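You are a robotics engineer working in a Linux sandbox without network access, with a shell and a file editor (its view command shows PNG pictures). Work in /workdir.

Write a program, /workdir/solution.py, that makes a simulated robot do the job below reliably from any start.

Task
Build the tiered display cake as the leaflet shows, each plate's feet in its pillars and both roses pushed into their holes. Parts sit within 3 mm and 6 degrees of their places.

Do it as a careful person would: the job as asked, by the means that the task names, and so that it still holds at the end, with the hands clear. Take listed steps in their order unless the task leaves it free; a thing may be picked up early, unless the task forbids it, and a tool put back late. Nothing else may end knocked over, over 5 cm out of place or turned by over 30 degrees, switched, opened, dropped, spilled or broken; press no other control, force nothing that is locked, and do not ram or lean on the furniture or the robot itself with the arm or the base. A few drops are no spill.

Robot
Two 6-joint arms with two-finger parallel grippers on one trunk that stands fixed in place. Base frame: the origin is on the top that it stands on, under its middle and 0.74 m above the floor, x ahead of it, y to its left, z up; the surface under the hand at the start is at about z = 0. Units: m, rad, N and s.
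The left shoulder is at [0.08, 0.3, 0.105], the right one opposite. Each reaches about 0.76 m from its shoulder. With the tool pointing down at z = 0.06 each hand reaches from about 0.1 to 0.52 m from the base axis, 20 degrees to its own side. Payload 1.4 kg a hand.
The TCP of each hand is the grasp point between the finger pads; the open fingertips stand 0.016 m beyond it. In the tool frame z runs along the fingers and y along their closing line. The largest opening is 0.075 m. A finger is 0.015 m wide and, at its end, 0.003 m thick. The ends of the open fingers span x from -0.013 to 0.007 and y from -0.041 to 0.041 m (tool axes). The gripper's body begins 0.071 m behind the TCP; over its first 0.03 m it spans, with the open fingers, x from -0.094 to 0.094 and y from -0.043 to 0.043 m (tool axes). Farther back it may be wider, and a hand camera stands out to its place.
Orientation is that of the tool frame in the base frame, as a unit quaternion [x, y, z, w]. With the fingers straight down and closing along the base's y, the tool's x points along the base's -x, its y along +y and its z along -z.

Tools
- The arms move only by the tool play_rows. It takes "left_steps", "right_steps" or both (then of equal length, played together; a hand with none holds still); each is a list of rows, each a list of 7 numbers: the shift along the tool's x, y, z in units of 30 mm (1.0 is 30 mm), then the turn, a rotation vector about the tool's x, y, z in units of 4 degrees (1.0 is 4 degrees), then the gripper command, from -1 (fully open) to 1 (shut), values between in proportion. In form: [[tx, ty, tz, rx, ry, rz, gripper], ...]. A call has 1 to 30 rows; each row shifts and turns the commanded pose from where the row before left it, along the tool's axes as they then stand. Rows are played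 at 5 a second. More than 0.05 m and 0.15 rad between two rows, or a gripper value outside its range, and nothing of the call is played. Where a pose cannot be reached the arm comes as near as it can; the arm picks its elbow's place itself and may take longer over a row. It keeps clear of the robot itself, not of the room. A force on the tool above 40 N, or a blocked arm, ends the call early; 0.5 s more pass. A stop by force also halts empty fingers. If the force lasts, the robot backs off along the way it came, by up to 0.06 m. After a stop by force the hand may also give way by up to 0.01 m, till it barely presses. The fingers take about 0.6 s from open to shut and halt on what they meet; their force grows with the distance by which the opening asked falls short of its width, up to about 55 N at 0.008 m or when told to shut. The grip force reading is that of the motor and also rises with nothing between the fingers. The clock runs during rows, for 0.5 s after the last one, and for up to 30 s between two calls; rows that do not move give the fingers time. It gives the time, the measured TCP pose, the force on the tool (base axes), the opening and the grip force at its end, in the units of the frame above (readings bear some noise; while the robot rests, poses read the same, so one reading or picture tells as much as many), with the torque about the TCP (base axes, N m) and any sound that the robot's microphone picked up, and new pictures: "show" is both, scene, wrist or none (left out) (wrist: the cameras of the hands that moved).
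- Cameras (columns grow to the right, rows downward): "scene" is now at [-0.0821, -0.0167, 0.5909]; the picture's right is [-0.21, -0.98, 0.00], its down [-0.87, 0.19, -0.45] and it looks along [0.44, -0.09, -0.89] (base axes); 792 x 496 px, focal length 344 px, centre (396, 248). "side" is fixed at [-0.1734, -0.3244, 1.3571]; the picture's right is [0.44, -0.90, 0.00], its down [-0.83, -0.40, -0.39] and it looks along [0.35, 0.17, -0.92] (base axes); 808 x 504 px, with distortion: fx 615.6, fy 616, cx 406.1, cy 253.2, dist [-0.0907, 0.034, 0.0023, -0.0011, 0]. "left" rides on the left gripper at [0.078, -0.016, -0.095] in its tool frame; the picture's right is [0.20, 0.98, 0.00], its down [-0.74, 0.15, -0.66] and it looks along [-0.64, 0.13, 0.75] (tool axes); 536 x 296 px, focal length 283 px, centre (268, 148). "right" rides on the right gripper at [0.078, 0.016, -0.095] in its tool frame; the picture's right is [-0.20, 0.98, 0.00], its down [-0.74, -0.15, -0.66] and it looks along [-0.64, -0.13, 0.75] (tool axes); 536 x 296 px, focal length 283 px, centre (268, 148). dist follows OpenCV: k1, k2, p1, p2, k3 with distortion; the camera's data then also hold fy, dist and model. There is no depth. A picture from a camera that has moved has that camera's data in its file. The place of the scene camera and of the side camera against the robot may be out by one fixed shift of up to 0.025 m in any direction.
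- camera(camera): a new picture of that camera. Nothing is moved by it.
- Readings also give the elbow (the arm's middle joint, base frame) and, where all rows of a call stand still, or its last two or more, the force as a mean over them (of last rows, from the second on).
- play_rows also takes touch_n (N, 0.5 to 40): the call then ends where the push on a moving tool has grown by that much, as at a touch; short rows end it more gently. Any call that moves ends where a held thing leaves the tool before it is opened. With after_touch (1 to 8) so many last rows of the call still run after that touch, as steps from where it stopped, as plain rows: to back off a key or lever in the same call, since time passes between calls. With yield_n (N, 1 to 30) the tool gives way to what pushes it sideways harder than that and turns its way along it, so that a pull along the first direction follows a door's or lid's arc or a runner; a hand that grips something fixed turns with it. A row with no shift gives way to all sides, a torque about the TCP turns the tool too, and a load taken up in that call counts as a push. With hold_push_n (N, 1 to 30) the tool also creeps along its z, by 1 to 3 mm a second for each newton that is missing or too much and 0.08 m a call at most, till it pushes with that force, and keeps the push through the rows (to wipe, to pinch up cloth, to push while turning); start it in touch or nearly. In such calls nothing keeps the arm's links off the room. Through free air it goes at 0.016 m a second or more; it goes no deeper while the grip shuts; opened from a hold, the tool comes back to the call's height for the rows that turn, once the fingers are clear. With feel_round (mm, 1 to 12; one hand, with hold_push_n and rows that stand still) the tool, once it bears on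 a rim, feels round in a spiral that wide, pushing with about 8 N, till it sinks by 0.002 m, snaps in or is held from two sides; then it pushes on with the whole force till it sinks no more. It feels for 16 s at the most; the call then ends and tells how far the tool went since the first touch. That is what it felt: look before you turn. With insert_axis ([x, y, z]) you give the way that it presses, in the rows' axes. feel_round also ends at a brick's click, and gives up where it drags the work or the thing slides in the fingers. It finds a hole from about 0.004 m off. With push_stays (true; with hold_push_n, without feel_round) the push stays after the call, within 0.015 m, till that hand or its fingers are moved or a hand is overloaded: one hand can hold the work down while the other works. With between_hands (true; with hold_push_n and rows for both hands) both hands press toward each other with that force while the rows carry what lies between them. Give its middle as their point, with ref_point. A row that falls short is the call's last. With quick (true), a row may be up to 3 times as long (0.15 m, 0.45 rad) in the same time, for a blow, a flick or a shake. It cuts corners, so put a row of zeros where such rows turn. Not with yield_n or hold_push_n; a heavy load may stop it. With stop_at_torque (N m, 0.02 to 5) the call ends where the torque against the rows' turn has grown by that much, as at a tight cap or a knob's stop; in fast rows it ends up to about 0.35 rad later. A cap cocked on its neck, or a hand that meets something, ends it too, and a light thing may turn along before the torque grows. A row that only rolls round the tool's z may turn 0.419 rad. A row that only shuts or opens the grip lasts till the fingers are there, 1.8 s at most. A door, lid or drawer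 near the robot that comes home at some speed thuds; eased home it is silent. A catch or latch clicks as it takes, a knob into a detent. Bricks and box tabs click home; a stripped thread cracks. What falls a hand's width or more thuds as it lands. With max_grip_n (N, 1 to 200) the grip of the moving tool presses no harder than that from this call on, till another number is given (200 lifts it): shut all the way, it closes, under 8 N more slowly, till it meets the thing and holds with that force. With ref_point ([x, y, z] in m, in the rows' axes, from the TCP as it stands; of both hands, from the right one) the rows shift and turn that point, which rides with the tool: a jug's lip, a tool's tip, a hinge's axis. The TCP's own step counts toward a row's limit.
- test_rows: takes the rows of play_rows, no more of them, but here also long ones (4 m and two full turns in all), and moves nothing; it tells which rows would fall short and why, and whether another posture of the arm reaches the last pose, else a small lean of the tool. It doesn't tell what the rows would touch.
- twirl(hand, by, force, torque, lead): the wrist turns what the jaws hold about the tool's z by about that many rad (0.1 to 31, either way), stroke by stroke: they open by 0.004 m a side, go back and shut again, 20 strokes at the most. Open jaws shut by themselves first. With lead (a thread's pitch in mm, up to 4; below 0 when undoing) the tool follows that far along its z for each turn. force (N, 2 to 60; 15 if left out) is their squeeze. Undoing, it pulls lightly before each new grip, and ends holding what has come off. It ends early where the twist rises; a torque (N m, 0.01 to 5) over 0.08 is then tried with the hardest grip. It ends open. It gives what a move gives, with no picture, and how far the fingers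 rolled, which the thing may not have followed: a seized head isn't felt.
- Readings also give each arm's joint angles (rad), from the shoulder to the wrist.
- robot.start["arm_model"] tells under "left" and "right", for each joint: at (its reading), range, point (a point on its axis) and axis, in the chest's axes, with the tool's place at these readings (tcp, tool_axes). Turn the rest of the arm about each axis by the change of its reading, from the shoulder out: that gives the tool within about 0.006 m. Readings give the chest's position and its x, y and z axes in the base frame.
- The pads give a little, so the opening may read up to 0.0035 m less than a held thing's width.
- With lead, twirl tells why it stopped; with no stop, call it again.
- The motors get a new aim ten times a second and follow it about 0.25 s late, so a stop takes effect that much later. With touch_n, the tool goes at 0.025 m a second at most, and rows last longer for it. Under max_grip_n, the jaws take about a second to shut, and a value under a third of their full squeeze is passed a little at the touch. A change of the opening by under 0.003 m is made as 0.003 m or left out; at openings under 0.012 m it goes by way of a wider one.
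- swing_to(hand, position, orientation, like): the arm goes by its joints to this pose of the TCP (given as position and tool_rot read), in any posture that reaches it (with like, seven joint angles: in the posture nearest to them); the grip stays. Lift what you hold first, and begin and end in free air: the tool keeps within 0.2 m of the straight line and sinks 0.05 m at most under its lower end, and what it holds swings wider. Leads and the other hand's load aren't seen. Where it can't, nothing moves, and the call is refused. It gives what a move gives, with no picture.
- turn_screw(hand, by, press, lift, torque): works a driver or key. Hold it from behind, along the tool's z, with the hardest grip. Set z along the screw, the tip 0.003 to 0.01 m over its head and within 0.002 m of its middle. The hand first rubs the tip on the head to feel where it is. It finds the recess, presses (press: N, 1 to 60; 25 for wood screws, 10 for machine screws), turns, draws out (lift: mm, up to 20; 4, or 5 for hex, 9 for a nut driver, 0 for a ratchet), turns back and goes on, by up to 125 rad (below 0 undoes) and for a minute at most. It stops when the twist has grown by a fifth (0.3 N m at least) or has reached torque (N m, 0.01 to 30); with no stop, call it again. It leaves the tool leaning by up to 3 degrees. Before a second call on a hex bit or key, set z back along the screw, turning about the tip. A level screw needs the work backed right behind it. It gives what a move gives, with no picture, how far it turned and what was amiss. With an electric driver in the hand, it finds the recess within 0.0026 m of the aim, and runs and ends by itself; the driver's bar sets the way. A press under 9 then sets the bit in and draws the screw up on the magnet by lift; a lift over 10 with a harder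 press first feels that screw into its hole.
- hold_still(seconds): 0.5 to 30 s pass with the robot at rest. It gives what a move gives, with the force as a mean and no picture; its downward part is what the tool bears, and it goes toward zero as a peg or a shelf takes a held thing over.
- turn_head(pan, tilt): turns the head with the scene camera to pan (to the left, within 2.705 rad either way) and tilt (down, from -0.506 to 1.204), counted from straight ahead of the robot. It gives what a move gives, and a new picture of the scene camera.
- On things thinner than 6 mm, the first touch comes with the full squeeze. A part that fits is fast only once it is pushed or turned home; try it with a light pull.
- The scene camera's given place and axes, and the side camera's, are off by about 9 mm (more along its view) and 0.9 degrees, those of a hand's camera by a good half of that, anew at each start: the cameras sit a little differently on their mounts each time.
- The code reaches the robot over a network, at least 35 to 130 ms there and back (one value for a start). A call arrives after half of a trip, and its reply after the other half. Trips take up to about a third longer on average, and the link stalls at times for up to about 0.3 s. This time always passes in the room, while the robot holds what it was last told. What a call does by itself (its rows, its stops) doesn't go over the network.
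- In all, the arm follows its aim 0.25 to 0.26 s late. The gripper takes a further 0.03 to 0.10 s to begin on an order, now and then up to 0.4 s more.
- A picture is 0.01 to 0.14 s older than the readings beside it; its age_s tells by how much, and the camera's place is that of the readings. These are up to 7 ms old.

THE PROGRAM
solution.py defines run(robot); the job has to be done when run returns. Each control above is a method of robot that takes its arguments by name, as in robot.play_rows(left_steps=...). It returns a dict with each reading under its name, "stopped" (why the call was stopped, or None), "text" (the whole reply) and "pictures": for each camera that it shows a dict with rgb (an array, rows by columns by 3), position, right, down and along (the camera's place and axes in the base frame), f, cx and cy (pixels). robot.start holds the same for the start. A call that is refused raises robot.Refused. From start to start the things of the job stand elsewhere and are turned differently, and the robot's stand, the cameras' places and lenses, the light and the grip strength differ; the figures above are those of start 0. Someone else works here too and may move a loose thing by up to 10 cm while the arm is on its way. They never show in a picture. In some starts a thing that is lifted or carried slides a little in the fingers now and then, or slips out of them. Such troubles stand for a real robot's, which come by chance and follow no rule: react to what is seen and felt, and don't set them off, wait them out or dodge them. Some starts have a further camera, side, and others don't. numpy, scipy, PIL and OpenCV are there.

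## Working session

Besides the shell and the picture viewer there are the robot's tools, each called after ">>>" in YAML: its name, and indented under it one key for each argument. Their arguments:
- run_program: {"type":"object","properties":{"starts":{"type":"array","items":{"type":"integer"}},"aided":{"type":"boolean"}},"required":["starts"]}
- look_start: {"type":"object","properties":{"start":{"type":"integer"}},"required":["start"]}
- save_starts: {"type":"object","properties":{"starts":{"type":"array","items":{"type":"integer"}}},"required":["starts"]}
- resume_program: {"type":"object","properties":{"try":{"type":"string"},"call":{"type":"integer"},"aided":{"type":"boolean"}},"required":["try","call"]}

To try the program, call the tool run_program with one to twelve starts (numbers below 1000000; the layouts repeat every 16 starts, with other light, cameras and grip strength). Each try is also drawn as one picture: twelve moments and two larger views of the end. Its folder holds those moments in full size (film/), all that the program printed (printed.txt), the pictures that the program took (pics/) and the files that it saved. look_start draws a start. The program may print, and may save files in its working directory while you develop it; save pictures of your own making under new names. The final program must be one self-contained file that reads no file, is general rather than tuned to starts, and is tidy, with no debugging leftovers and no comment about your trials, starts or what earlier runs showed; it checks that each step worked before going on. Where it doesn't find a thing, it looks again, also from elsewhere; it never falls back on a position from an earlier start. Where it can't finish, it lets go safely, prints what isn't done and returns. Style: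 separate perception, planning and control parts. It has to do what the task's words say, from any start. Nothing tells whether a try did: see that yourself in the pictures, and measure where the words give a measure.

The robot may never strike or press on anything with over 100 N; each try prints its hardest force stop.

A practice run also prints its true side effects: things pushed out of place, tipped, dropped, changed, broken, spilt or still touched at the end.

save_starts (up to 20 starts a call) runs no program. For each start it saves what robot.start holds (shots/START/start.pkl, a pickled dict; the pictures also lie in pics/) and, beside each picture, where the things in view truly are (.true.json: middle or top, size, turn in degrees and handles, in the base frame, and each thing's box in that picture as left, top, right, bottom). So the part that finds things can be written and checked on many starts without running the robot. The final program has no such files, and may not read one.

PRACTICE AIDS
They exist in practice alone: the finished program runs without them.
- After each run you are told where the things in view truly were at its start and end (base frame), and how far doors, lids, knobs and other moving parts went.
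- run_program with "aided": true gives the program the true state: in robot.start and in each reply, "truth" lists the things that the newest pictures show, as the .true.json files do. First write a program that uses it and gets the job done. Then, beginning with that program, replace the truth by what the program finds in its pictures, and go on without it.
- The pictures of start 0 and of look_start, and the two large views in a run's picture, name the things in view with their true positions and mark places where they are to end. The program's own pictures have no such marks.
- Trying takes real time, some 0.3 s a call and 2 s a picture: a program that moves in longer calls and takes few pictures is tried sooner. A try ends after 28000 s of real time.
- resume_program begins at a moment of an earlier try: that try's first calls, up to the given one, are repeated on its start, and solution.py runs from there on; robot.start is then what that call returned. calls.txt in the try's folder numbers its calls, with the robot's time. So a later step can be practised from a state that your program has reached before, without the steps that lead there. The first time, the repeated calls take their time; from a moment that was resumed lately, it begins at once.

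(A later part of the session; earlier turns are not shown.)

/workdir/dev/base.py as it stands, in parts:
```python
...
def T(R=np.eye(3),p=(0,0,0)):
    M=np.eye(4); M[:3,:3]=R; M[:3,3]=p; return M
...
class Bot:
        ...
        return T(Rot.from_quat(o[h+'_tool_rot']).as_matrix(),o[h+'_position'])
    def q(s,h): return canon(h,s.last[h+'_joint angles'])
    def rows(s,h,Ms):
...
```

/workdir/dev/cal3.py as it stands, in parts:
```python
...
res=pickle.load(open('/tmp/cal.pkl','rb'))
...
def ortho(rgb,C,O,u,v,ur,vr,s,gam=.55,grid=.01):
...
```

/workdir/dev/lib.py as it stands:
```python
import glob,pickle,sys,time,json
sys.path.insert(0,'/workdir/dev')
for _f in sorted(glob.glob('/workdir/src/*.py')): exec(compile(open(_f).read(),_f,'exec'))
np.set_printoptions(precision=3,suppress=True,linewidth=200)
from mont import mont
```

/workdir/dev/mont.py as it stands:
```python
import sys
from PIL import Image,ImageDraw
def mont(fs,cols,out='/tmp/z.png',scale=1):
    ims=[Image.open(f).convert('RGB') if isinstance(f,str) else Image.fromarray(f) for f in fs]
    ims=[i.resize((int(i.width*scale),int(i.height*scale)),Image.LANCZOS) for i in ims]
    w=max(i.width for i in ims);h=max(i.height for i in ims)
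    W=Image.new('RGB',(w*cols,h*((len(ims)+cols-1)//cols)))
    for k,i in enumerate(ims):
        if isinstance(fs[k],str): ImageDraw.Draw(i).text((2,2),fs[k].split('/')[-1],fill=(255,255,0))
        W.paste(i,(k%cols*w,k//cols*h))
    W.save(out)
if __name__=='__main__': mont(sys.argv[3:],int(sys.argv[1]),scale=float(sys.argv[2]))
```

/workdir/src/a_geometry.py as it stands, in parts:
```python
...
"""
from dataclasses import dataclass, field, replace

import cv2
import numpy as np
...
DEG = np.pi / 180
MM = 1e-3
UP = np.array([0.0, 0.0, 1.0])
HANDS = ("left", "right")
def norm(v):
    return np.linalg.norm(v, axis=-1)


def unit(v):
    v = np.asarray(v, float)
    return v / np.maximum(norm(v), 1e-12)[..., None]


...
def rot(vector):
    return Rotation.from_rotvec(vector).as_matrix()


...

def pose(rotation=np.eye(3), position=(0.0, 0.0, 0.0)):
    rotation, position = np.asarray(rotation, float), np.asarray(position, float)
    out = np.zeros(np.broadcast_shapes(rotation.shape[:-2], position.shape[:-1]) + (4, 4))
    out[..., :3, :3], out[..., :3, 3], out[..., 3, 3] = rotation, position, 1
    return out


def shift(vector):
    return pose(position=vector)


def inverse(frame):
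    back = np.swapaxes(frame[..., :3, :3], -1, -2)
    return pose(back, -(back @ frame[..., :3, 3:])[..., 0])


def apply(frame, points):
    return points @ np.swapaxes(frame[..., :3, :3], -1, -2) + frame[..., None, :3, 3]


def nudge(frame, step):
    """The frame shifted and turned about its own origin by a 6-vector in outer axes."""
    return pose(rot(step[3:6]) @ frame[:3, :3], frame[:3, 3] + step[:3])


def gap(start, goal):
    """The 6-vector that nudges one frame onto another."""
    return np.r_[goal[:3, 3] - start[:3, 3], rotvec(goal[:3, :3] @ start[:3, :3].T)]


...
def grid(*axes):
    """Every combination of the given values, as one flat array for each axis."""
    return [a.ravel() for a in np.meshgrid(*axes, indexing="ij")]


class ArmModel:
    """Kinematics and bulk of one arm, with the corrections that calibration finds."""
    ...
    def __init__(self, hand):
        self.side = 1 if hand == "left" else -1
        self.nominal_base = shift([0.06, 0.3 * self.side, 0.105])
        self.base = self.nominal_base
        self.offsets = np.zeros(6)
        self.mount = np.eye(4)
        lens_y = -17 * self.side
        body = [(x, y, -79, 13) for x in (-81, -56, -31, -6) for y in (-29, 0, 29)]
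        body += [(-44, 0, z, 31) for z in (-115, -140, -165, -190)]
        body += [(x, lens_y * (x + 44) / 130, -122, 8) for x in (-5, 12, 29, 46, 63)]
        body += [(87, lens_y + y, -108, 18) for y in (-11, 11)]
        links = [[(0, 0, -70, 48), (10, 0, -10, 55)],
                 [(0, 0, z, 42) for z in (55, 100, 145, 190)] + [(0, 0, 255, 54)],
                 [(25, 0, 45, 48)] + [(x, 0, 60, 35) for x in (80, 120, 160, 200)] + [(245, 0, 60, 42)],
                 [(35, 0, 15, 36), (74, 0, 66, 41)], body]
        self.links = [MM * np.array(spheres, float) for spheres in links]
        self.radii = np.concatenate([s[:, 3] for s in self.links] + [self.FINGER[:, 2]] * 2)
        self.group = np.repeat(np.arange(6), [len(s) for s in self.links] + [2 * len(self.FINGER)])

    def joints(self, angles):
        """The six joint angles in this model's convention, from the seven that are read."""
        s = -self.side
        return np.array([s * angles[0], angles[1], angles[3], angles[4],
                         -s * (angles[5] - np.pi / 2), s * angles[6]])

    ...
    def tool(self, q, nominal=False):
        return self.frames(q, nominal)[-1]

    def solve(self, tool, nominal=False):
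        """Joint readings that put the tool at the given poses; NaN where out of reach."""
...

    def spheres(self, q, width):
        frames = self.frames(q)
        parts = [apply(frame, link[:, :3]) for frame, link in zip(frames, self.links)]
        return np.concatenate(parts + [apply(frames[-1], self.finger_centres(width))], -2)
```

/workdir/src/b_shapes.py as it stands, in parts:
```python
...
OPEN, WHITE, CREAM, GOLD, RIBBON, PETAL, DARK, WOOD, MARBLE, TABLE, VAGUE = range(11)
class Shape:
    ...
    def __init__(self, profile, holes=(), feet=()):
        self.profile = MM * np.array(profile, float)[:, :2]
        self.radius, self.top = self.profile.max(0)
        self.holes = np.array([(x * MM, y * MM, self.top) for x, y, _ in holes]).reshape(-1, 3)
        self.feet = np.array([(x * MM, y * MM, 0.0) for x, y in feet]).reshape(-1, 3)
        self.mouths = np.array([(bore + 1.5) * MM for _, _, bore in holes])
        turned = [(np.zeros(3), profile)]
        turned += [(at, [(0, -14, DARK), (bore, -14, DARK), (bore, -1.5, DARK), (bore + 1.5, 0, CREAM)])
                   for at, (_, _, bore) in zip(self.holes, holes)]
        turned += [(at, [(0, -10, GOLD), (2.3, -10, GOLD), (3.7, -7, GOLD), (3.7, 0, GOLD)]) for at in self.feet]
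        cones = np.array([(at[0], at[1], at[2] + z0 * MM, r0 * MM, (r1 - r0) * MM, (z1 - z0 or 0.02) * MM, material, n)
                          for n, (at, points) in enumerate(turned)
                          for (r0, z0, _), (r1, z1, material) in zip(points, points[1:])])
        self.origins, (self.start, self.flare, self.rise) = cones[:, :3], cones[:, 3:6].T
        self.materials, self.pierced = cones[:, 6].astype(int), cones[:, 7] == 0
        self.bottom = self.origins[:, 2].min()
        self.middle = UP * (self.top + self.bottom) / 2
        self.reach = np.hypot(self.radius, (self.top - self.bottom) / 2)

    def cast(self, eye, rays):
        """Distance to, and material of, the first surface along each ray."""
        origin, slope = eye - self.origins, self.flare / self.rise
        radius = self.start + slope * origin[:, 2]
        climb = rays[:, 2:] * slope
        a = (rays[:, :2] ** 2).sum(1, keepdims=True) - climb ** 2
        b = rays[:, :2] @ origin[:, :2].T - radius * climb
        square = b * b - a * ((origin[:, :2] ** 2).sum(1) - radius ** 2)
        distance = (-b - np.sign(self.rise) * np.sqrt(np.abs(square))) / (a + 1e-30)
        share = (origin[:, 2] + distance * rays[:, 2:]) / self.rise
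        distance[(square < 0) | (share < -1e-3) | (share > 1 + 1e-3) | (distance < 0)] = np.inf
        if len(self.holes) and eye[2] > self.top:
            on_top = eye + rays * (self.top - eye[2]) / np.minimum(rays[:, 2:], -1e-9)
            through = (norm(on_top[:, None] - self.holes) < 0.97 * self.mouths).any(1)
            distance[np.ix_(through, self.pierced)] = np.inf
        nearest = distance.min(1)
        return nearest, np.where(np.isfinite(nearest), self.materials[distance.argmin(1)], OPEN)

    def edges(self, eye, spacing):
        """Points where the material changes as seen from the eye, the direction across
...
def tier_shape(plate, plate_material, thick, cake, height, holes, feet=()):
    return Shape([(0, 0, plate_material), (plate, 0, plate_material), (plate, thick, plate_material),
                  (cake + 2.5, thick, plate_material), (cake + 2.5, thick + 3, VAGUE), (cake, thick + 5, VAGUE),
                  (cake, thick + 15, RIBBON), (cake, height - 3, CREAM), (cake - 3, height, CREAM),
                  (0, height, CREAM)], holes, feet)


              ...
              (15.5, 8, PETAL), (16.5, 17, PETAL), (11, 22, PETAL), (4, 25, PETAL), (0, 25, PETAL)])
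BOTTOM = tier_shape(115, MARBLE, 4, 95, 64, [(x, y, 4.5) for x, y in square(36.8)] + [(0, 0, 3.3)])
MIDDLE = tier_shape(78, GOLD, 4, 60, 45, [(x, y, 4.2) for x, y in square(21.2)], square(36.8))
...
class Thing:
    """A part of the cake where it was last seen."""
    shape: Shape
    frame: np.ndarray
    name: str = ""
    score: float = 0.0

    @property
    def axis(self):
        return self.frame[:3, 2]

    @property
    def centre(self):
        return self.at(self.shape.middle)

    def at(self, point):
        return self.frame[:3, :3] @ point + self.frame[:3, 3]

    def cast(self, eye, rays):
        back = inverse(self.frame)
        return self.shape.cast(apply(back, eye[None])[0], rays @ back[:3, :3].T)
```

View /tmp/z.png

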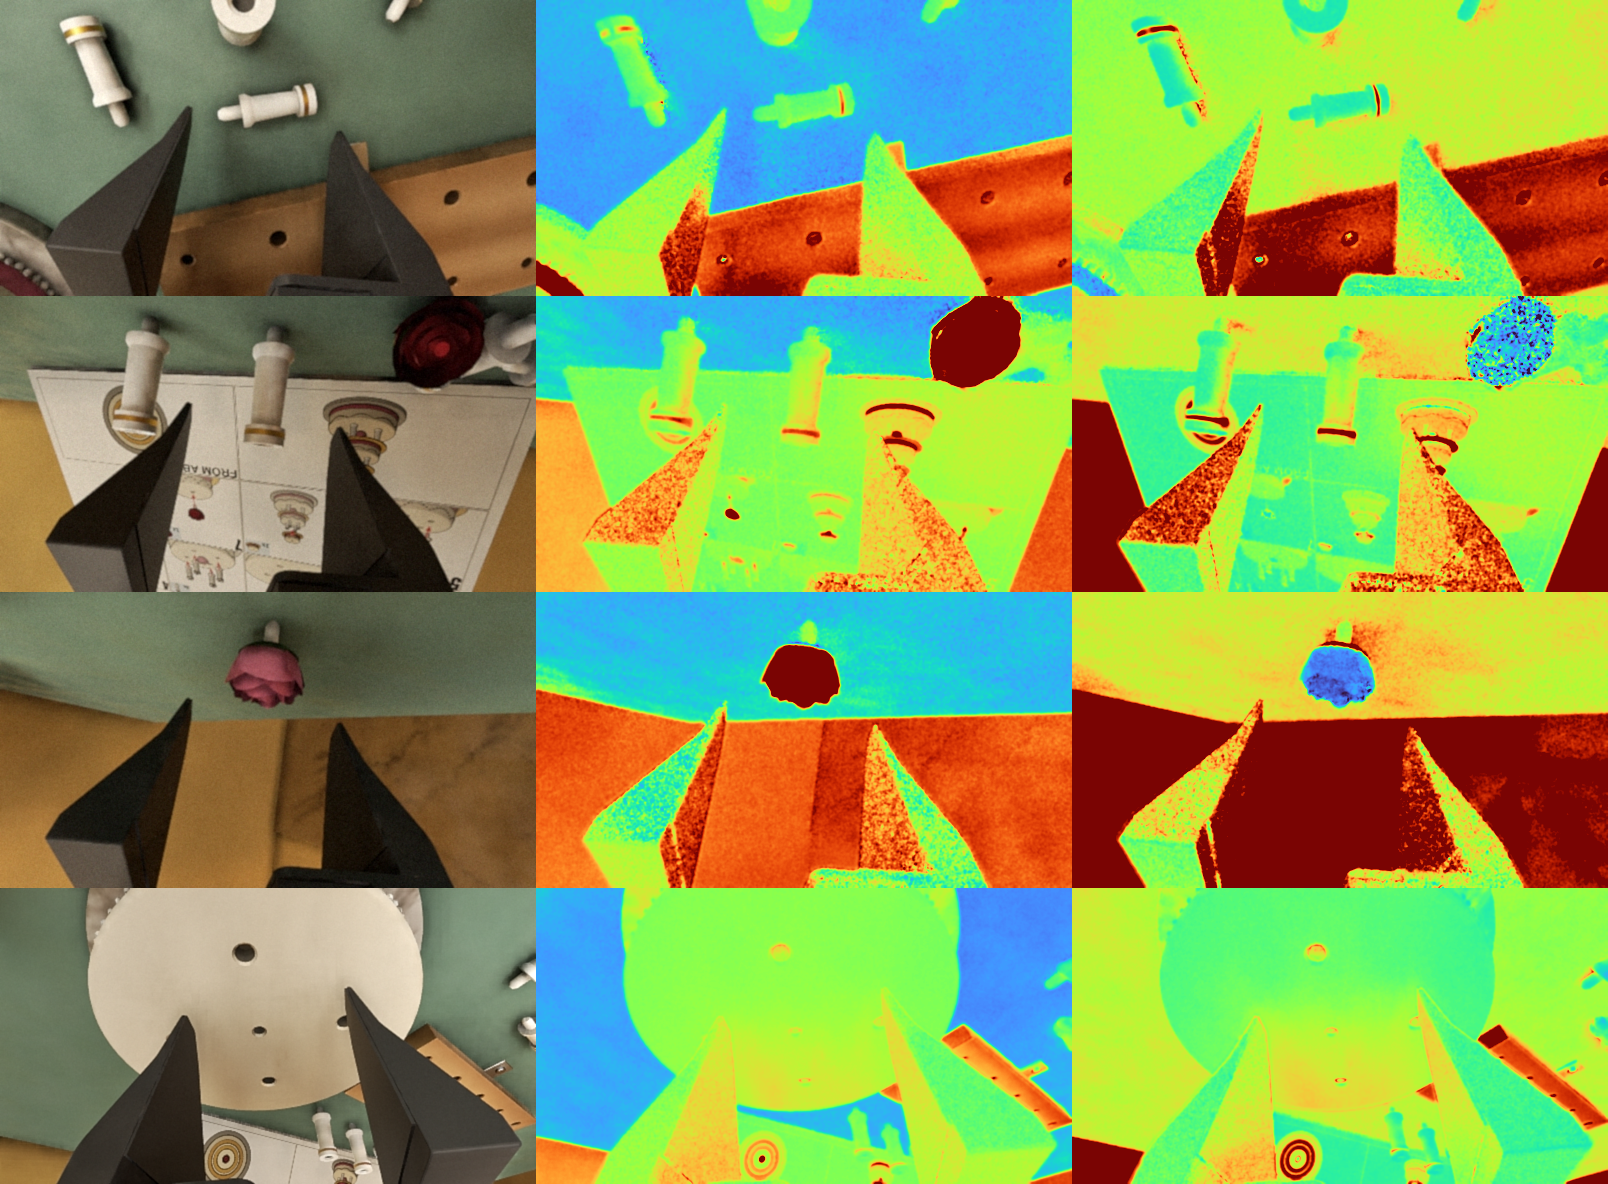

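```bash
cd /workdir; python3 - <<'E'
import re
s=open('src/a_geometry.py').read()
s=s.replace('''    return Rotation.from_rotvec(vector).as_matrix()''','''    return cv2.Rodrigues(np.asarray(vector, float))[0]''')
s=s.replace('''    def spheres(self, q, width):''','''    @staticmethod
    def hand_solids(width):
        """Both fingers and the gripper's body as planes (n, d), inside where n.p < d."""
        half = width / 2
        fingers = [[(0, -s, 0, -half - 0.0008), (1, 0, 0, 0.0065), (0, 0, 1, 0.0135), (0, 0, -1, 0.07),
                    (-1, 0, 0.9, 0.019), (0, s, 0.3, half + 0.008)] for s in (1, -1)]
        body = [(1, 0, 0, 0.012), (-1, 0, 0, 0.096), (0, 1, 0, 0.045), (0, -1, 0, 0.045),
                (0, 0, 1, -0.062), (0, 0, -1, 0.094)]
        return np.array(fingers + [body])

    def spheres(self, q, width):''')
s=s.replace("from dataclasses import dataclass, field, replace\n","from dataclasses import dataclass, field, replace\nfrom functools import cached_property\n")
open('src/a_geometry.py','w').write(s)
E
cat > src/c_view.py <<'E'


# ======================================================================================
# Perception
# ======================================================================================

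def ramp(x, low, high):
    return np.clip((x - low) / (high - low), 0, 1)


class Bulk:
    """The robot's own body as something that blocks the view."""

    def __init__(self, postures):
        """postures: an (ArmModel, joints, finger opening) for each arm."""
        self.centres = np.concatenate([arm.spheres(q, width)[arm.round] for arm, q, width in postures])
        self.radii = np.concatenate([arm.radii[arm.round] for arm, _, _ in postures])
        self.hands = [(inverse(arm.tool(q)), arm.hand_solids(width)) for arm, q, width in postures]

    def hides(self, eye, points):
        rays, towards = unit(points - eye), self.centres - eye
        along = rays @ towards.T
        hidden = (((towards ** 2).sum(1) - along ** 2 < self.radii ** 2) & (along > 1.5 * self.radii)
                  & (along < norm(points - eye)[:, None])).any(1)
        for back, solids in self.hands:
            speed = np.einsum("spk,nk->nsp", solids[..., :3], (points - eye) @ back[:3, :3].T) + 1e-12
            crossing = (solids[..., 3] - solids[..., :3] @ apply(back, eye[None])[0]) / speed
            enter, leave = np.where(speed < 0, crossing, 0).max(2), np.where(speed > 0, crossing, 1).min(2)
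            hidden |= (enter < leave).any(1)
        return hidden


class View:
    """One picture, the camera that took it, and how like each material its pixels are."""

    def __init__(self, picture, frame, bulk, balance=(0.0, 0.0)):
        self.rgb, self.frame, self.bulk, self.balance = picture["rgb"], frame, bulk, balance
        self.focal = picture["f"]
        self.middle = np.array([picture["cx"], picture["cy"]]) - 0.5
        self.size = np.array(self.rgb.shape[1::-1])

    @property
    def eye(self):
        return self.frame[:3, 3]

    def project(self, points):
        local = (points - self.eye) @ self.frame[:3, :3]
        return self.focal * local[..., :2] / np.maximum(local[..., 2:], 1e-3) + self.middle

    def rays(self, pixels):
        flat = (np.asarray(pixels, float) - self.middle) / self.focal
        return unit(np.concatenate([flat, np.ones_like(flat[..., :1])], -1)) @ self.frame[:3, :3].T

    def on_level(self, pixels, height):
        rays = self.rays(pixels)
        return self.eye + rays * (height - self.eye[2]) / np.minimum(rays[..., 2:], -1e-3)

    def pixel_size(self, point):
        return max((point - self.eye) @ self.frame[:3, 2], 0.02) / self.focal

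    def shows(self, points, things=(), border=4):
        """Which points are in the picture and hidden by neither the robot nor the things."""
        pixels = self.project(points)
        seen = ((pixels > border) & (pixels < self.size - 1 - border)).all(1) & ~self.bulk.hides(self.eye, points)
        rays, distance = unit(points - self.eye), norm(points - self.eye)
        for thing in things:
            near = seen & (norm(np.cross(thing.centre - self.eye, rays)) < thing.shape.reach)
            if near.any():
                seen[near] = thing.cast(self.eye, rays[near])[0] > distance[near] - 1 * MM
        return seen

    @cached_property
    def colour(self):
        return cv2.GaussianBlur(self.rgb.astype(np.float32), (0, 0), 0.7)

    @cached_property
    def hue(self):
        """Tint (green to red, the same in light and shade) and warmth (blue to yellow)."""
        red, green, blue = np.log(self.colour + 4).transpose(2, 0, 1)
        return red - 1.5 * green + 0.5 * blue - self.balance[0], green - blue - self.balance[1]

    def table_balance(self):
        """This camera's colour cast, judged by the table top, which fills most of a view."""
        tint, warmth = self.hue
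        table = (warmth < 0.42) & (self.colour[..., 1] > 50)
        table &= tint < np.percentile(tint[table], 20) + 0.07
        return float(np.median(tint[table])) + 0.22, float(np.median(warmth[table])) - 0.26

    @cached_property
    def contrast(self):
        """Brightness and two colour differences, weighted so that colour edges count too."""
        return cv2.transform(self.colour, np.array([[0.33, 0.34, 0.33], [2.0, -3.0, 1.0], [0.4, 0.4, -0.8]]))

    @cached_property
    def likeness(self):
        tint, warmth = self.hue
        light = self.colour.max(2)
        around = cv2.blur(cv2.dilate(light, np.ones((21, 21), np.uint8)), (9, 9))
        maps = np.zeros((VAGUE,) + light.shape, np.float32)
        maps[[WHITE, CREAM, MARBLE]] = (ramp(tint, -0.15, -0.07) * ramp(tint, 0.26, 0.14)
                                        * ramp(warmth, 0.56, 0.4) * ramp(light, 35, 75))
        maps[GOLD] = ramp(warmth, 0.33, 0.52) * ramp(tint, 0.25, 0.1) * ramp(light, 25, 55)
        maps[[RIBBON, PETAL]] = ramp(tint, 0.15, 0.38) * ramp(warmth - 0.5 * tint, 0.4, 0.2)
        maps[DARK] = ramp(light / (around + 1), 0.8, 0.5)
        maps[WOOD] = ramp(warmth, 0.35, 0.5) * ramp(tint, 0.0, 0.08)
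        maps[TABLE] = ramp(tint, -0.07, -0.15) * ramp(warmth, 0.6, 0.48)
        return maps

    def like(self, materials, pixels):
        column, row = np.moveaxis(np.clip(np.rint(pixels).astype(int), 0, self.size - 1), -1, 0)
        return self.likeness[materials, row, column]


class Outline:
    """The edges that a thing should show in a view."""

    def __init__(self, thing, view, others=(), spacing=3.0):
        size = view.pixel_size(thing.centre)
        points, across, before, beyond = thing.shape.edges(apply(inverse(thing.frame), view.eye[None])[0],
                                                           spacing * size)
        points, across = apply(thing.frame, points), across @ thing.frame[:3, :3].T
        seen = view.shows(points, others)
        self.view, self.share = view, seen.sum() / max(len(seen), 1)
        self.points, self.before, self.beyond = points[seen], before[seen], beyond[seen]
        self.pixels = view.project(self.points)
        self.normals = unit(across[seen] @ view.frame[:3, :2])

    def agreement(self, pixels, step=1.6):
        """How well the colours on both sides suit each edge, were it at these pixels."""
        aside, before, beyond = step * self.normals[:, None], self.before[:, None], self.beyond[:, None]
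        outside = self.view.like(np.where(beyond == OPEN, before, beyond), pixels + aside)
        return self.view.like(before, pixels - aside) * np.where(beyond == OPEN, 1 - 0.7 * outside, outside)

    def best_shift(self, reach, stride=2):
        """The shift in the picture at which the colours agree best, and how well they do."""
        steps = stride * np.arange(-(reach // stride), reach // stride + 1)
        shifts = np.c_[tuple(grid(steps, steps))]
        scores = self.agreement(self.pixels[:, None] + shifts, max(1.6, stride)).mean(0)
        best = np.argmax(scores - 0.02 * (norm(shifts) / reach) ** 2)
        return shifts[best], scores[best]

    def measure(self, reach):
        """For each edge, how far along its normal the picture has it, and how plainly."""
        offsets = np.arange(-reach - 1, reach + 1.01, 0.5)
        pixels = self.pixels[:, None] + offsets[:, None] * self.normals[:, None]
        along = (self.normals[:, ::-1] * [1, -1])[:, None]
        colours = sum(cv2.remap(self.view.contrast, (pixels + side * along).astype(np.float32), None,
                                cv2.INTER_CUBIC, borderMode=cv2.BORDER_REPLICATE) for side in (-0.7, 0.7)) / 2
        slope = norm(np.gradient(colours, 0.5, axis=1))
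        left, middle, right = slope[:, :-2], slope[:, 1:-1], slope[:, 2:]
        plain = middle ** 2 / (middle ** 2 + 7.0 ** 2) * (0.1 + 0.9 * self.agreement(pixels[:, 1:-1]))
        plain *= (middle >= left) & (middle > right)
        pick = np.arange(len(plain)), np.argmax(
            plain * middle ** 0.25 * np.exp(-0.5 * (offsets[1:-1] / reach) ** 2), 1)
        fine = np.clip((right - left)[pick] / (2 * (2 * middle - left - right)[pick] + 1e-6), -1, 1)
        return offsets[1:-1][pick[1]] + 0.5 * fine, plain[pick]


def near(frame, metres, radians, axes=np.eye(3)):
    """A belief that a pose is about this one, give or take so much along and about the axes."""
    spread = np.r_[np.broadcast_to(metres, 3), np.broadcast_to(radians, 3)]
    return lambda other: (gap(frame, other).reshape(2, 3) @ axes).ravel() / spread


def slide(thing, view, reach, others=(), normal=UP):
    """The thing moved within a plane, by up to reach, to where its colours agree best."""
    outline = Outline(thing, view, others, spacing=5)
    if len(outline.points) < 8:
        return replace(thing, score=0.0)
    pixels = max(int(reach / view.pixel_size(thing.centre)), 2)
    moved, score = outline.best_shift(pixels, max(pixels // 12, 1 + (pixels > 4)))
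    ray = view.rays(view.project(thing.centre) + moved)
    centre = view.eye + ray * ((thing.centre - view.eye) @ normal) / (ray @ normal)
    return replace(thing, frame=shift(centre - thing.centre) @ thing.frame, score=score)


def fit(thing, views, belief, others=(), reaches=(6, 4, 2.5, 2), slack=1e-3):
    """Refines a thing's pose until its edges lie on those in the views.

    belief gives the scaled errors of a pose by what was known before; slack is how many pixels
    each view may be off. The result's score tells how plainly the views show it there.
    """
    frame, faults = thing.frame, np.zeros((len(views), 3))
    firmness = (1 / np.c_[np.broadcast_to(slack, (2, len(views))).T, np.full(len(views), 0.1)]).ravel()
    for reach in reaches:
        rows, misses, plainness = [np.zeros((0, 6 + faults.size))], [[]], [[]]
        for n, view in enumerate(views):
            outline = Outline(replace(thing, frame=frame), view, others)
            if not len(outline.points):
                continue
            by_faults = np.zeros((len(outline.points),) + faults.shape)
            by_faults[:, n] = np.c_[outline.normals, outline.beyond == OPEN]
            outline.pixels = outline.pixels + faults[n, :2] + by_faults[:, n, 2:] * faults[n, 2] * outline.normals
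            local = (outline.points - view.eye) @ view.frame[:3, :3]
            slope = np.c_[outline.normals, -(outline.normals * local[:, :2]).sum(1) / local[:, 2]]
            slope = view.focal * slope / local[:, 2:] @ view.frame[:3, :3].T
            rows.append(np.c_[slope, np.cross(outline.points - frame[:3, 3], slope), by_faults.reshape(len(slope), -1)])
            miss, plain = outline.measure(reach)
            misses.append(miss)
            plainness.append(plain)
        rows, misses, plainness = (np.concatenate(x) for x in (rows, misses, plainness))
        if len(rows) < 12:
            return replace(thing, score=0.0)
        doubt = belief(frame)
        doubt_rows = np.array([belief(nudge(frame, d)) - doubt for d in 1e-5 * np.eye(6)]).T / 1e-5
        known = np.diag(np.r_[np.ones(6), firmness ** 2])
        known[:6, :6] += doubt_rows.T @ doubt_rows
        pull = -np.r_[doubt_rows.T @ doubt, firmness ** 2 * faults.ravel()]
        left = misses
        for scale in reach * np.array([0.7, 0.4, 0.3]):
            weights = plainness / (1 + (left / scale) ** 2) / 0.7 ** 2
            information = rows.T @ (weights[:, None] * rows) + known
            step = np.linalg.solve(information, rows.T @ (weights * misses) + pull)
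            left = misses - rows @ step
        frame, faults = nudge(frame, step[:6]), faults + step[6:].reshape(-1, 3)
    return replace(thing, frame=frame, score=float(np.mean(plainness * np.exp(-0.5 * (left / 1.2) ** 2))),
                   covariance=np.linalg.inv(information)[:6, :6])
E
python3 - <<'E'
s=open('/workdir/src/b_shapes.py').read()
s=s.replace("    score: float = 0.0\n","    score: float = 0.0\n    covariance: np.ndarray = None\n")
open('/workdir/src/b_shapes.py','w').write(s)
s=open('/workdir/src/a_geometry.py').read()
s=s.replace('''[2 * len(self.FINGER)])
''','''[2 * len(self.FINGER)])
        self.round = (self.group < 5) & ~np.isclose(self.radii, 13 * MM)
''')
open('/workdir/src/a_geometry.py','w').write(s)
E
cat >> dev/lib.py <<'E'
def draw(view,things,s=2,others=(),mask=False,crop=None):
    im=cv2.resize(view.rgb,None,fx=s,fy=s,interpolation=cv2.INTER_CUBIC)
    if mask:
        v,u=np.mgrid[0:view.size[1]:2,0:view.size[0]:2]; h=view.bulk.hides(view.eye,view.eye+view.rays(np.c_[u.ravel(),v.ravel()])*2).reshape(u.shape)
        for c in cv2.findContours(h.astype('uint8'),cv2.RETR_LIST,cv2.CHAIN_APPROX_SIMPLE)[0]: cv2.polylines(im,[c*2*s],True,(255,0,255))
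    for t in things:
        o=Outline(t,view,[x for x in list(things)+list(others) if x is not t])
        if not len(o.points): continue
        m,p=o.measure(2)
        for px,q in zip(o.pixels,p*np.exp(-.5*m*m)): cv2.circle(im,tuple(np.rint(((px+.5)*s-.5)*16).astype(int)),12,(0,0,255) if q>.3 else (255,0,0),-1,cv2.LINE_AA,4)
        cv2.putText(im,f'{t.name} {t.score:.2f}',tuple((view.project(t.centre)*s+[10,10]).astype(int)),0,.45,(0,255,255))
    if crop:
        c=(view.project(things[0].centre)*s); im=cv2.getRectSubPix(im,(crop*s,crop*s),tuple(map(float,np.rint(c)+.5)))
    return im
def picframe(p): return pose(Rotation.from_matrix(np.c_[p['right'],p['down'],p['along']]).as_matrix(),p['position'])
ARMS={h:ArmModel(h) for h in HANDS}
def logview(l,C=None):
    o=l['last']; v=View(l['pic'],picframe(l['pic']),None)
    A={h:ArmModel(h) for h in HANDS}
    if C is not None:
        A[l['cam']].base=C@inverse(v.frame)@A[l['cam']].base; v.frame=C
    v.bulk=Bulk([(A[h],A[h].joints(o[h+'_joint angles']),o[h+'_width']) for h in HANDS]); return v
E
cat > /tmp/t1.py <<'E'
exec(open('/workdir/dev/lib.py').read())
ims=[]
for run in ('runs/004_start7','runs/004_start11'):
  L=[l for l in pickle.load(open(run+'/log.pkl','rb')) if l['tag']=='cal']
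  for i,l in enumerate(L[::5]):
    v=logview(l); t0=time.time()
    b=Thing(BOTTOM,shift([.31,-.05,0])); s=slide(b,v,.03); t1=time.time(); f=fit(s,[v],near(s.frame,.02,.1),reaches=(10,7,4,2.5,2))
    print(l['cam'],round(s.score,2),round(f.score,2),gap(b.frame,f.frame)*np.r_[[1e3]*3,[1/DEG]*3],np.sqrt(np.diag(f.covariance))*np.r_[[1e3]*3,[1/DEG]*3],round(t1-t0,3),round(time.time()-t1,3))
    if i in(0,9): ims.append(draw(v,[f],mask=True))
mont(ims,2)
E
python3 /tmp/t1.py
```

```text
left 0.55 0.59 [ 4.404 -6.569 -2.442  1.558  3.558  0.207] [0.22  0.172 0.315 0.177 0.222 0.732] 0.065 0.033
left 0.48 0.62 [11.942  5.288 -5.626 -0.338  2.437  1.045] [0.169 0.123 0.256 0.154 0.199 0.329] 0.033 0.04
left 0.38 0.6 [ 3.119 12.964 -7.303 -0.772  2.967  0.964] [0.115 0.22  0.234 0.267 0.154 0.191] 0.029 0.038
left 0.49 0.41 [ 7.15  -0.3   -4.66   0.585  1.541  1.147] [0.779 0.239 0.382 0.313 0.361 2.159] 0.031 0.039
left 0.43 0.49 [ -5.08    0.343 -10.575   4.631   1.386   4.31 ] [0.157 0.216 0.336 0.413 0.372 0.537] 0.035 0.04
left 0.6 0.36 [-6.394 -1.412 -5.09  -2.589  1.356  0.27 ] [0.228 0.428 0.296 0.407 0.333 1.615] 0.033 0.041
left 0.6 0.45 [ 0.451 -0.933 -3.832  0.273  0.293 -5.228] [0.269 0.298 0.292 0.375 0.247 1.471] 0.033 0.034
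left 0.65 0.61 [ -8.668 -10.044  -0.625   0.009   2.681   0.068] [0.125 0.229 0.26  0.195 0.161 0.539] 0.027 0.035
right 0.61 0.71 [ -3.266 -19.13   -8.264  -3.591   4.134   0.255] [0.198 0.112 0.324 0.177 0.286 0.396] 0.033 0.037
right 0.51 0.67 [  1.156 -20.672   0.082  -3.179   2.361  -0.292] [0.165 0.127 0.227 0.17  0.234 0.293] 0.027 0.035
right 0.45 0.7 [ -9.207 -10.413  -0.919  -4.017   5.191   0.448] [0.189 0.13  0.367 0.226 0.244 0.311] 0.037 0.037
right 0.54 0.68 [  3.667 -17.322  -2.318  -3.272   1.512   0.202] [0.103 0.187 0.199 0.216 0.158 0.276] 0.032 0.035
right 0.67 0.7 [ 14.953 -14.245   4.739  -4.872   1.235   0.182] [0.147 0.244 0.382 0.246 0.178 0.344] 0.028 0.038
right 0.45 0.47 [ -0.744 -21.136  -0.754  -1.096   0.877   0.812] [0.216 0.112 0.248 0.172 0.214 0.765] 0.032 0.038
right 0.38 0.48 [ -0.59  -18.454   1.971  -2.348  -0.127  -2.352] [0.206 0.179 0.258 0.193 0.259 0.625] 0.03 0.039
right 0.34 0.33 [  0.246 -12.382   4.537   1.489   0.928  -0.571] [0.146 0.308 1.166 0.625 0.463 0.485] 0.04 0.036
left 0.61 0.62 [ 1.688  0.811 -3.931  1.493  2.103  0.335] [0.211 0.158 0.312 0.223 0.24  0.705] 0.038 0.042
left 0.62 0.7 [ 3.233  4.981 -3.903 -0.15   1.428  1.082] [0.178 0.117 0.228 0.161 0.19  0.318] 0.029 0.036
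left 0.52 0.59 [-2.072  3.637 -3.938 -0.159  1.027  0.556] [0.138 0.196 0.208 0.297 0.223 0.217] 0.029 0.043
left 0.5 0.57 [ 3.402 -0.806 -4.176  0.011  3.303 -1.626] [0.386 0.17  0.304 0.217 0.177 0.676] 0.03 0.041
left 0.64 0.49 [ 6.317  0.662 -1.165  3.46   1.327  2.185] [0.15  0.238 0.335 0.452 0.366 0.554] 0.036 0.036
left 0.78 0.68 [ 3.238 -1.909 -2.497 -0.023  1.135  0.76 ] [0.1   0.197 0.184 0.141 0.129 0.269] 0.03 0.043
left 0.75 0.7 [ 6.586  2.95  -0.284  0.016  1.6    0.755] [0.127 0.166 0.211 0.167 0.158 0.281] 0.028 0.038
left 0.77 0.69 [-0.204 -1.613 -3.24   0.776  1.029  0.262] [0.122 0.221 0.271 0.223 0.154 0.589] 0.036 0.04
right 0.58 0.64 [6.615 5.298 1.049 0.092 2.094 1.867] [0.217 0.127 0.325 0.198 0.288 0.507] 0.033 0.035
right 0.61 0.5 [ 8.101 -1.148 -1.312 -1.729  3.286 -0.571] [0.127 0.14  0.354 0.252 0.32  0.448] 0.036 0.039
right 0.52 0.64 [9.385 3.078 1.549 0.685 0.307 0.132] [0.161 0.1   0.173 0.138 0.156 0.36 ] 0.031 0.039
right 0.69 0.62 [ 4.519  6.173 -0.115  0.343 -0.118  0.832] [0.2   0.138 0.235 0.203 0.258 0.304] 0.028 0.036
right 0.64 0.65 [-0.305  7.718  0.645 -0.696  0.242  0.24 ] [0.162 0.192 0.302 0.236 0.186 0.355] 0.04 0.053
right 0.73 0.64 [-3.13   5.037  0.687 -0.684  0.789  0.352] [0.109 0.167 0.221 0.217 0.157 0.32 ] 0.036 0.048
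right 0.68 0.62 [0.223 5.53  0.293 0.096 0.802 0.126] [0.158 0.157 0.23  0.206 0.213 0.16 ] 0.036 0.049
right 0.66 0.64 [ 8.415 -3.412  1.1    0.58   0.401  0.317] [0.138 0.209 0.298 0.235 0.178 0.334] 0.044 0.054
```

View /tmp/z.png

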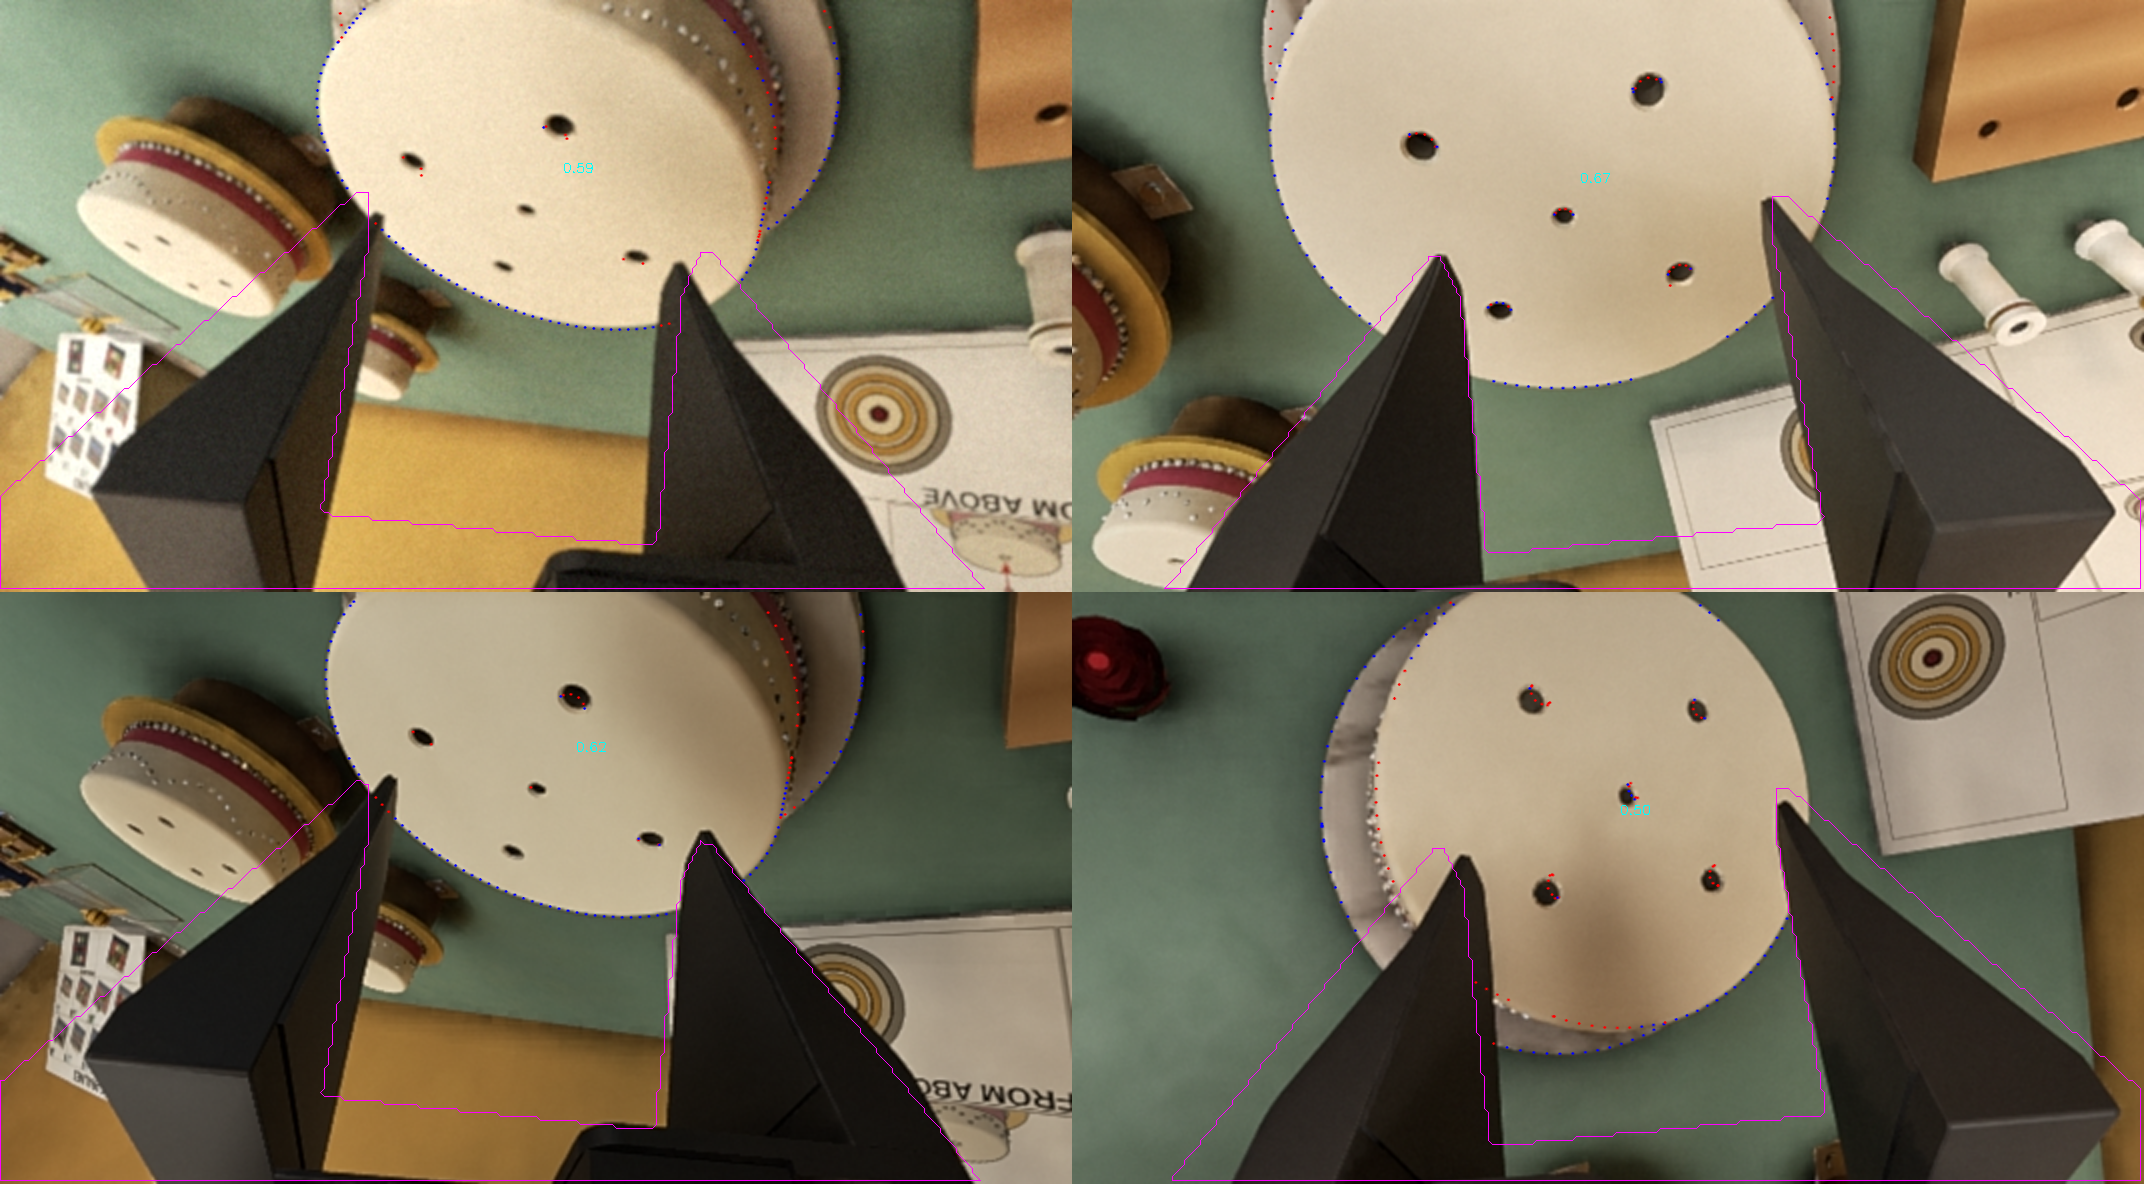

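```bash
cd /workdir; cat > /tmp/o2.py <<'E'
exec(open('/workdir/dev/cal3.py').read())
sys.path.insert(0,'/workdir/dev')
from mont import mont
ims=[]
for run in res:
  L=[l for l in pickle.load(open(run+'/log.pkl','rb')) if l['tag']=='cal']
  c=[]
  for o in res[run]:
    if o['rms']>.2: continue
    l=[l for l in L if l['last']['t']==o['last']['t'] and l['cam']==o['h']][0]
    for h in o['hp'][1:]:
        d=o['C'][:3,3]-h; c.append((np.degrees(np.arcsin(d[2]/np.linalg.norm(d))),np.linalg.norm(d),h,o['C'],l['pic']['rgb']))
  for lo,hi in((20,36),(36,43),(43,50),(50,58),(58,66),(66,74),(74,82),(82,90)):
    k=sorted([x for x in c if lo<x[0]<=hi],key=lambda x:x[1])[0]
    u=unit((k[3][:3,3]-k[2])*[1,1,0]); im=ortho(k[4],k[3],k[2],np.cross([0,0,1],u),u,(-.011,.011),(-.011,.011),9000,gam=1,grid=.005); cv2.putText(im,f'{k[0]:.0f} {k[1]:.2f}',(20,190),0,.5,(0,0,0)); ims.append(im)
mont(ims,8)
E
python3 /tmp/o2.py
```

```text
(no output)
```

View /tmp/z.png

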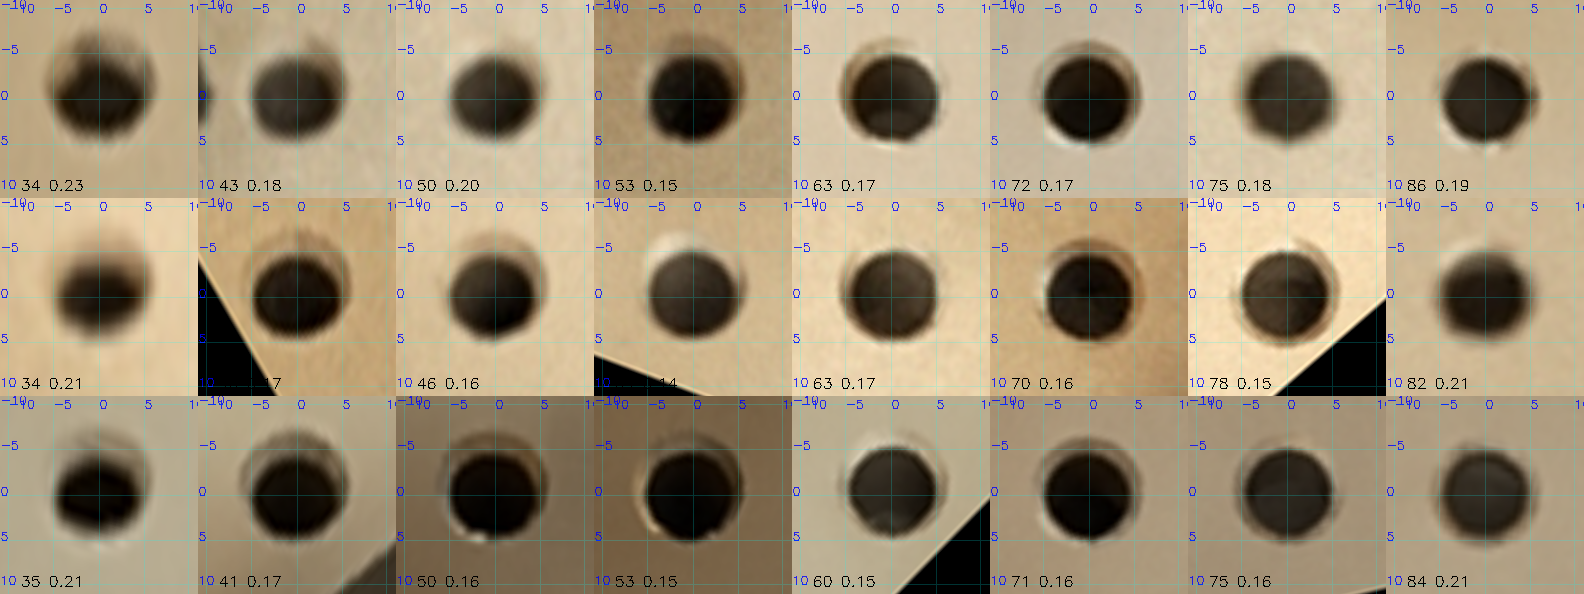

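```bash
cd /workdir; python3 - <<'E'
s=open('/workdir/src/b_shapes.py').read()
s=s.replace("[(0, -14, DARK), (bore, -14, DARK), (bore, -1.5, DARK), (bore + 1.5, 0, CREAM)]","[(bore + 1.5, 0, CREAM), (bore, -1.5, CREAM), (bore, -14, DARK), (0, -14, DARK)]").replace("0.97 * self.mouths","0.997 * self.mouths")
s=s.replace("tier_shape(115, MARBLE, 4,","tier_shape(115, MARBLE, 8,").replace("(x, y, 4.5) for","(x, y, 4.6) for")
open('/workdir/src/b_shapes.py','w').write(s)
E
cat >> dev/lib.py <<'E'
def bundle(pairs,fixed={},pose_sig=(.01,.1),others=lambda t,v:()):
    """pairs: (thing, view). Solves dr,dz per circle. fixed: {(r,z):(fix_r,fix_z)}"""
    keys={};blocks=[]
    for t,v in pairs:
        o=Outline(t,v,others(t,v)); 
        if len(o.points)<12: continue
        m,p=o.measure(3); P=apply(inverse(t.frame),o.points); sh=t.shape
        d=np.abs(norm(P[:,None,:2]-sh.origins[:,:2])-sh.start)+np.abs(P[:,None,2]-sh.origins[:,2]); c=d.argmin(1); ok=d.min(1)<1e-6
        loc=(o.points-v.eye)@v.frame[:3,:3]; sl=v.focal*np.c_[o.normals,-(o.normals*loc[:,:2]).sum(1)/loc[:,2]]/loc[:,2:]@v.frame[:3,:3].T
        A=np.c_[sl,np.cross(o.points-t.frame[:3,3],sl)]; B=np.zeros((len(A),80)); sl=sl@t.frame[:3,:3]
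        for i in np.where(ok)[0]:
            og=sh.origins[c[i]]; k=(round(sh.start[c[i]]*1e3,1),round(og[2]*1e3,1)); j=keys.setdefault(k,len(keys))
            B[i,2+2*j]=sl[i]@unit((P[i]-og)*[1,1,0])*MM; B[i,3+2*j]=sl[i,2]*MM; B[i,int(og[2]<0)]=sl[i]@(np.sign(og)*[1,1,0])*MM
        blocks.append((A[ok],B[ok],m[ok],p[ok]))
    left=[b[2] for b in blocks]
    for sc in (2,1,.7,.7):
        H=np.eye(80)*.05; g=np.zeros(80)
        for k,f in fixed.items():
            for a in (0,1):
                if f[a] and k in keys: H[2+2*keys[k]+a,2+2*keys[k]+a]=1e9
        S=[]
        for (A,B,m,p),l in zip(blocks,left):
            w=p/(1+(l/sc)**2); Ai=np.linalg.inv(A.T@(w[:,None]*A)+np.diag(np.repeat(1/np.array(pose_sig)**2,3))); AB=A.T@(w[:,None]*B)
            H+=B.T@(w[:,None]*B)-AB.T@Ai@AB; g+=B.T@(w*m)-AB.T@Ai@A.T@(w*m); S.append((w,Ai))
        x=np.linalg.solve(H,g); left=[m-B@x-A@Ai@A.T@(w*(m-B@x)) for (A,B,m,p),(w,Ai) in zip(blocks,S)]
    sd=np.sqrt(np.diag(np.linalg.inv(H))); Ball=np.concatenate([b[1] for b in blocks]); l=np.concatenate(left); p=np.concatenate([b[3] for b in blocks])
    print('views',len(blocks),'holes %+.2f±%.2f feet %+.2f±%.2f'%(x[0],sd[0],x[1],sd[1]))
    for k,j in sorted(keys.items(),key=lambda a:a[0][::-1]):
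        s=Ball[:,2+2*j]!=0; print('  (%5.1f,%5.1f) -> r %.2f±%.2f z %.2f±%.2f  n %d plain %.2f med %.2f'%(*k,k[0]+x[2+2*j],sd[2+2*j],k[1]+x[3+2*j],sd[3+2*j],s.sum(),p[s].mean(),np.median(abs(l[s]))))
E
cat > /tmp/t2.py <<'E'
exec(open('/workdir/dev/lib.py').read())
res=pickle.load(open('/tmp/cal.pkl','rb')); pairs=[]
for run,out in res.items():
  L=[l for l in pickle.load(open(run+'/log.pkl','rb')) if l['tag']=='cal']
  for o in [o for o in out if o['rms']<.2][::2]:
    l=[l for l in L if l['last']['t']==o['last']['t'] and l['cam']==o['h']][0]
    v=logview(l,shift([.31,-.05,.064])@o['C']); b=Thing(BOTTOM,shift([.31,-.05,0]))
    pairs.append((fit(b,[v],near(b.frame,.02,.1)),v))
print(np.percentile([p[0].score for p in pairs],[0,10,50,90]))
bundle(pairs,{(115,8):(1,0),(4.6,62.5):(0,1)})
E
python3 /tmp/t2.py
```

```text
[0.729 0.78  0.853 0.901]
views 82 holes -0.04±0.03 feet +0.00±4.47
  (115.0,  0.0) -> r 115.02±0.08 z 0.34±0.40  n 321 plain 0.82 med 0.21
  ( 97.5,  8.0) -> r 97.57±2.83 z 7.81±3.29  n 4 plain 0.98 med 0.22
  (115.0,  8.0) -> r 115.00±0.00 z 10.41±0.18  n 1093 plain 0.88 med 0.11
  ( 97.5, 11.0) -> r 97.31±0.52 z 11.61±1.69  n 6 plain 0.92 med 0.47
  ( 95.0, 13.0) -> r 95.01±1.70 z 12.93±2.14  n 5 plain 0.43 med 0.21
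  ( 95.0, 23.0) -> r 95.10±0.10 z 26.91±0.37  n 579 plain 0.53 med 0.16
  (  3.3, 50.0) -> r 2.94±1.97 z 50.26±3.98  n 2 plain 0.98 med 0.42
  (  4.6, 50.0) -> r 4.95±0.32 z 49.18±0.69  n 17 plain 0.92 med 0.28
  ( 95.0, 61.0) -> r 94.67±0.06 z 61.63±0.08  n 2722 plain 0.88 med 0.11
  (  3.3, 62.5) -> r 3.18±0.03 z 62.48±0.07  n 779 plain 0.97 med 0.19
  (  4.6, 62.5) -> r 4.70±0.01 z 62.50±0.00  n 3444 plain 0.97 med 0.19
  (  4.8, 64.0) -> r 4.32±1.50 z 64.06±1.32  n 48 plain 0.99 med 0.11
  (  6.1, 64.0) -> r 6.02±0.52 z 64.24±0.45  n 288 plain 0.98 med 0.10
  ( 92.0, 64.0) -> r 92.71±0.39 z 63.61±0.31  n 1759 plain 0.87 med 0.08
```

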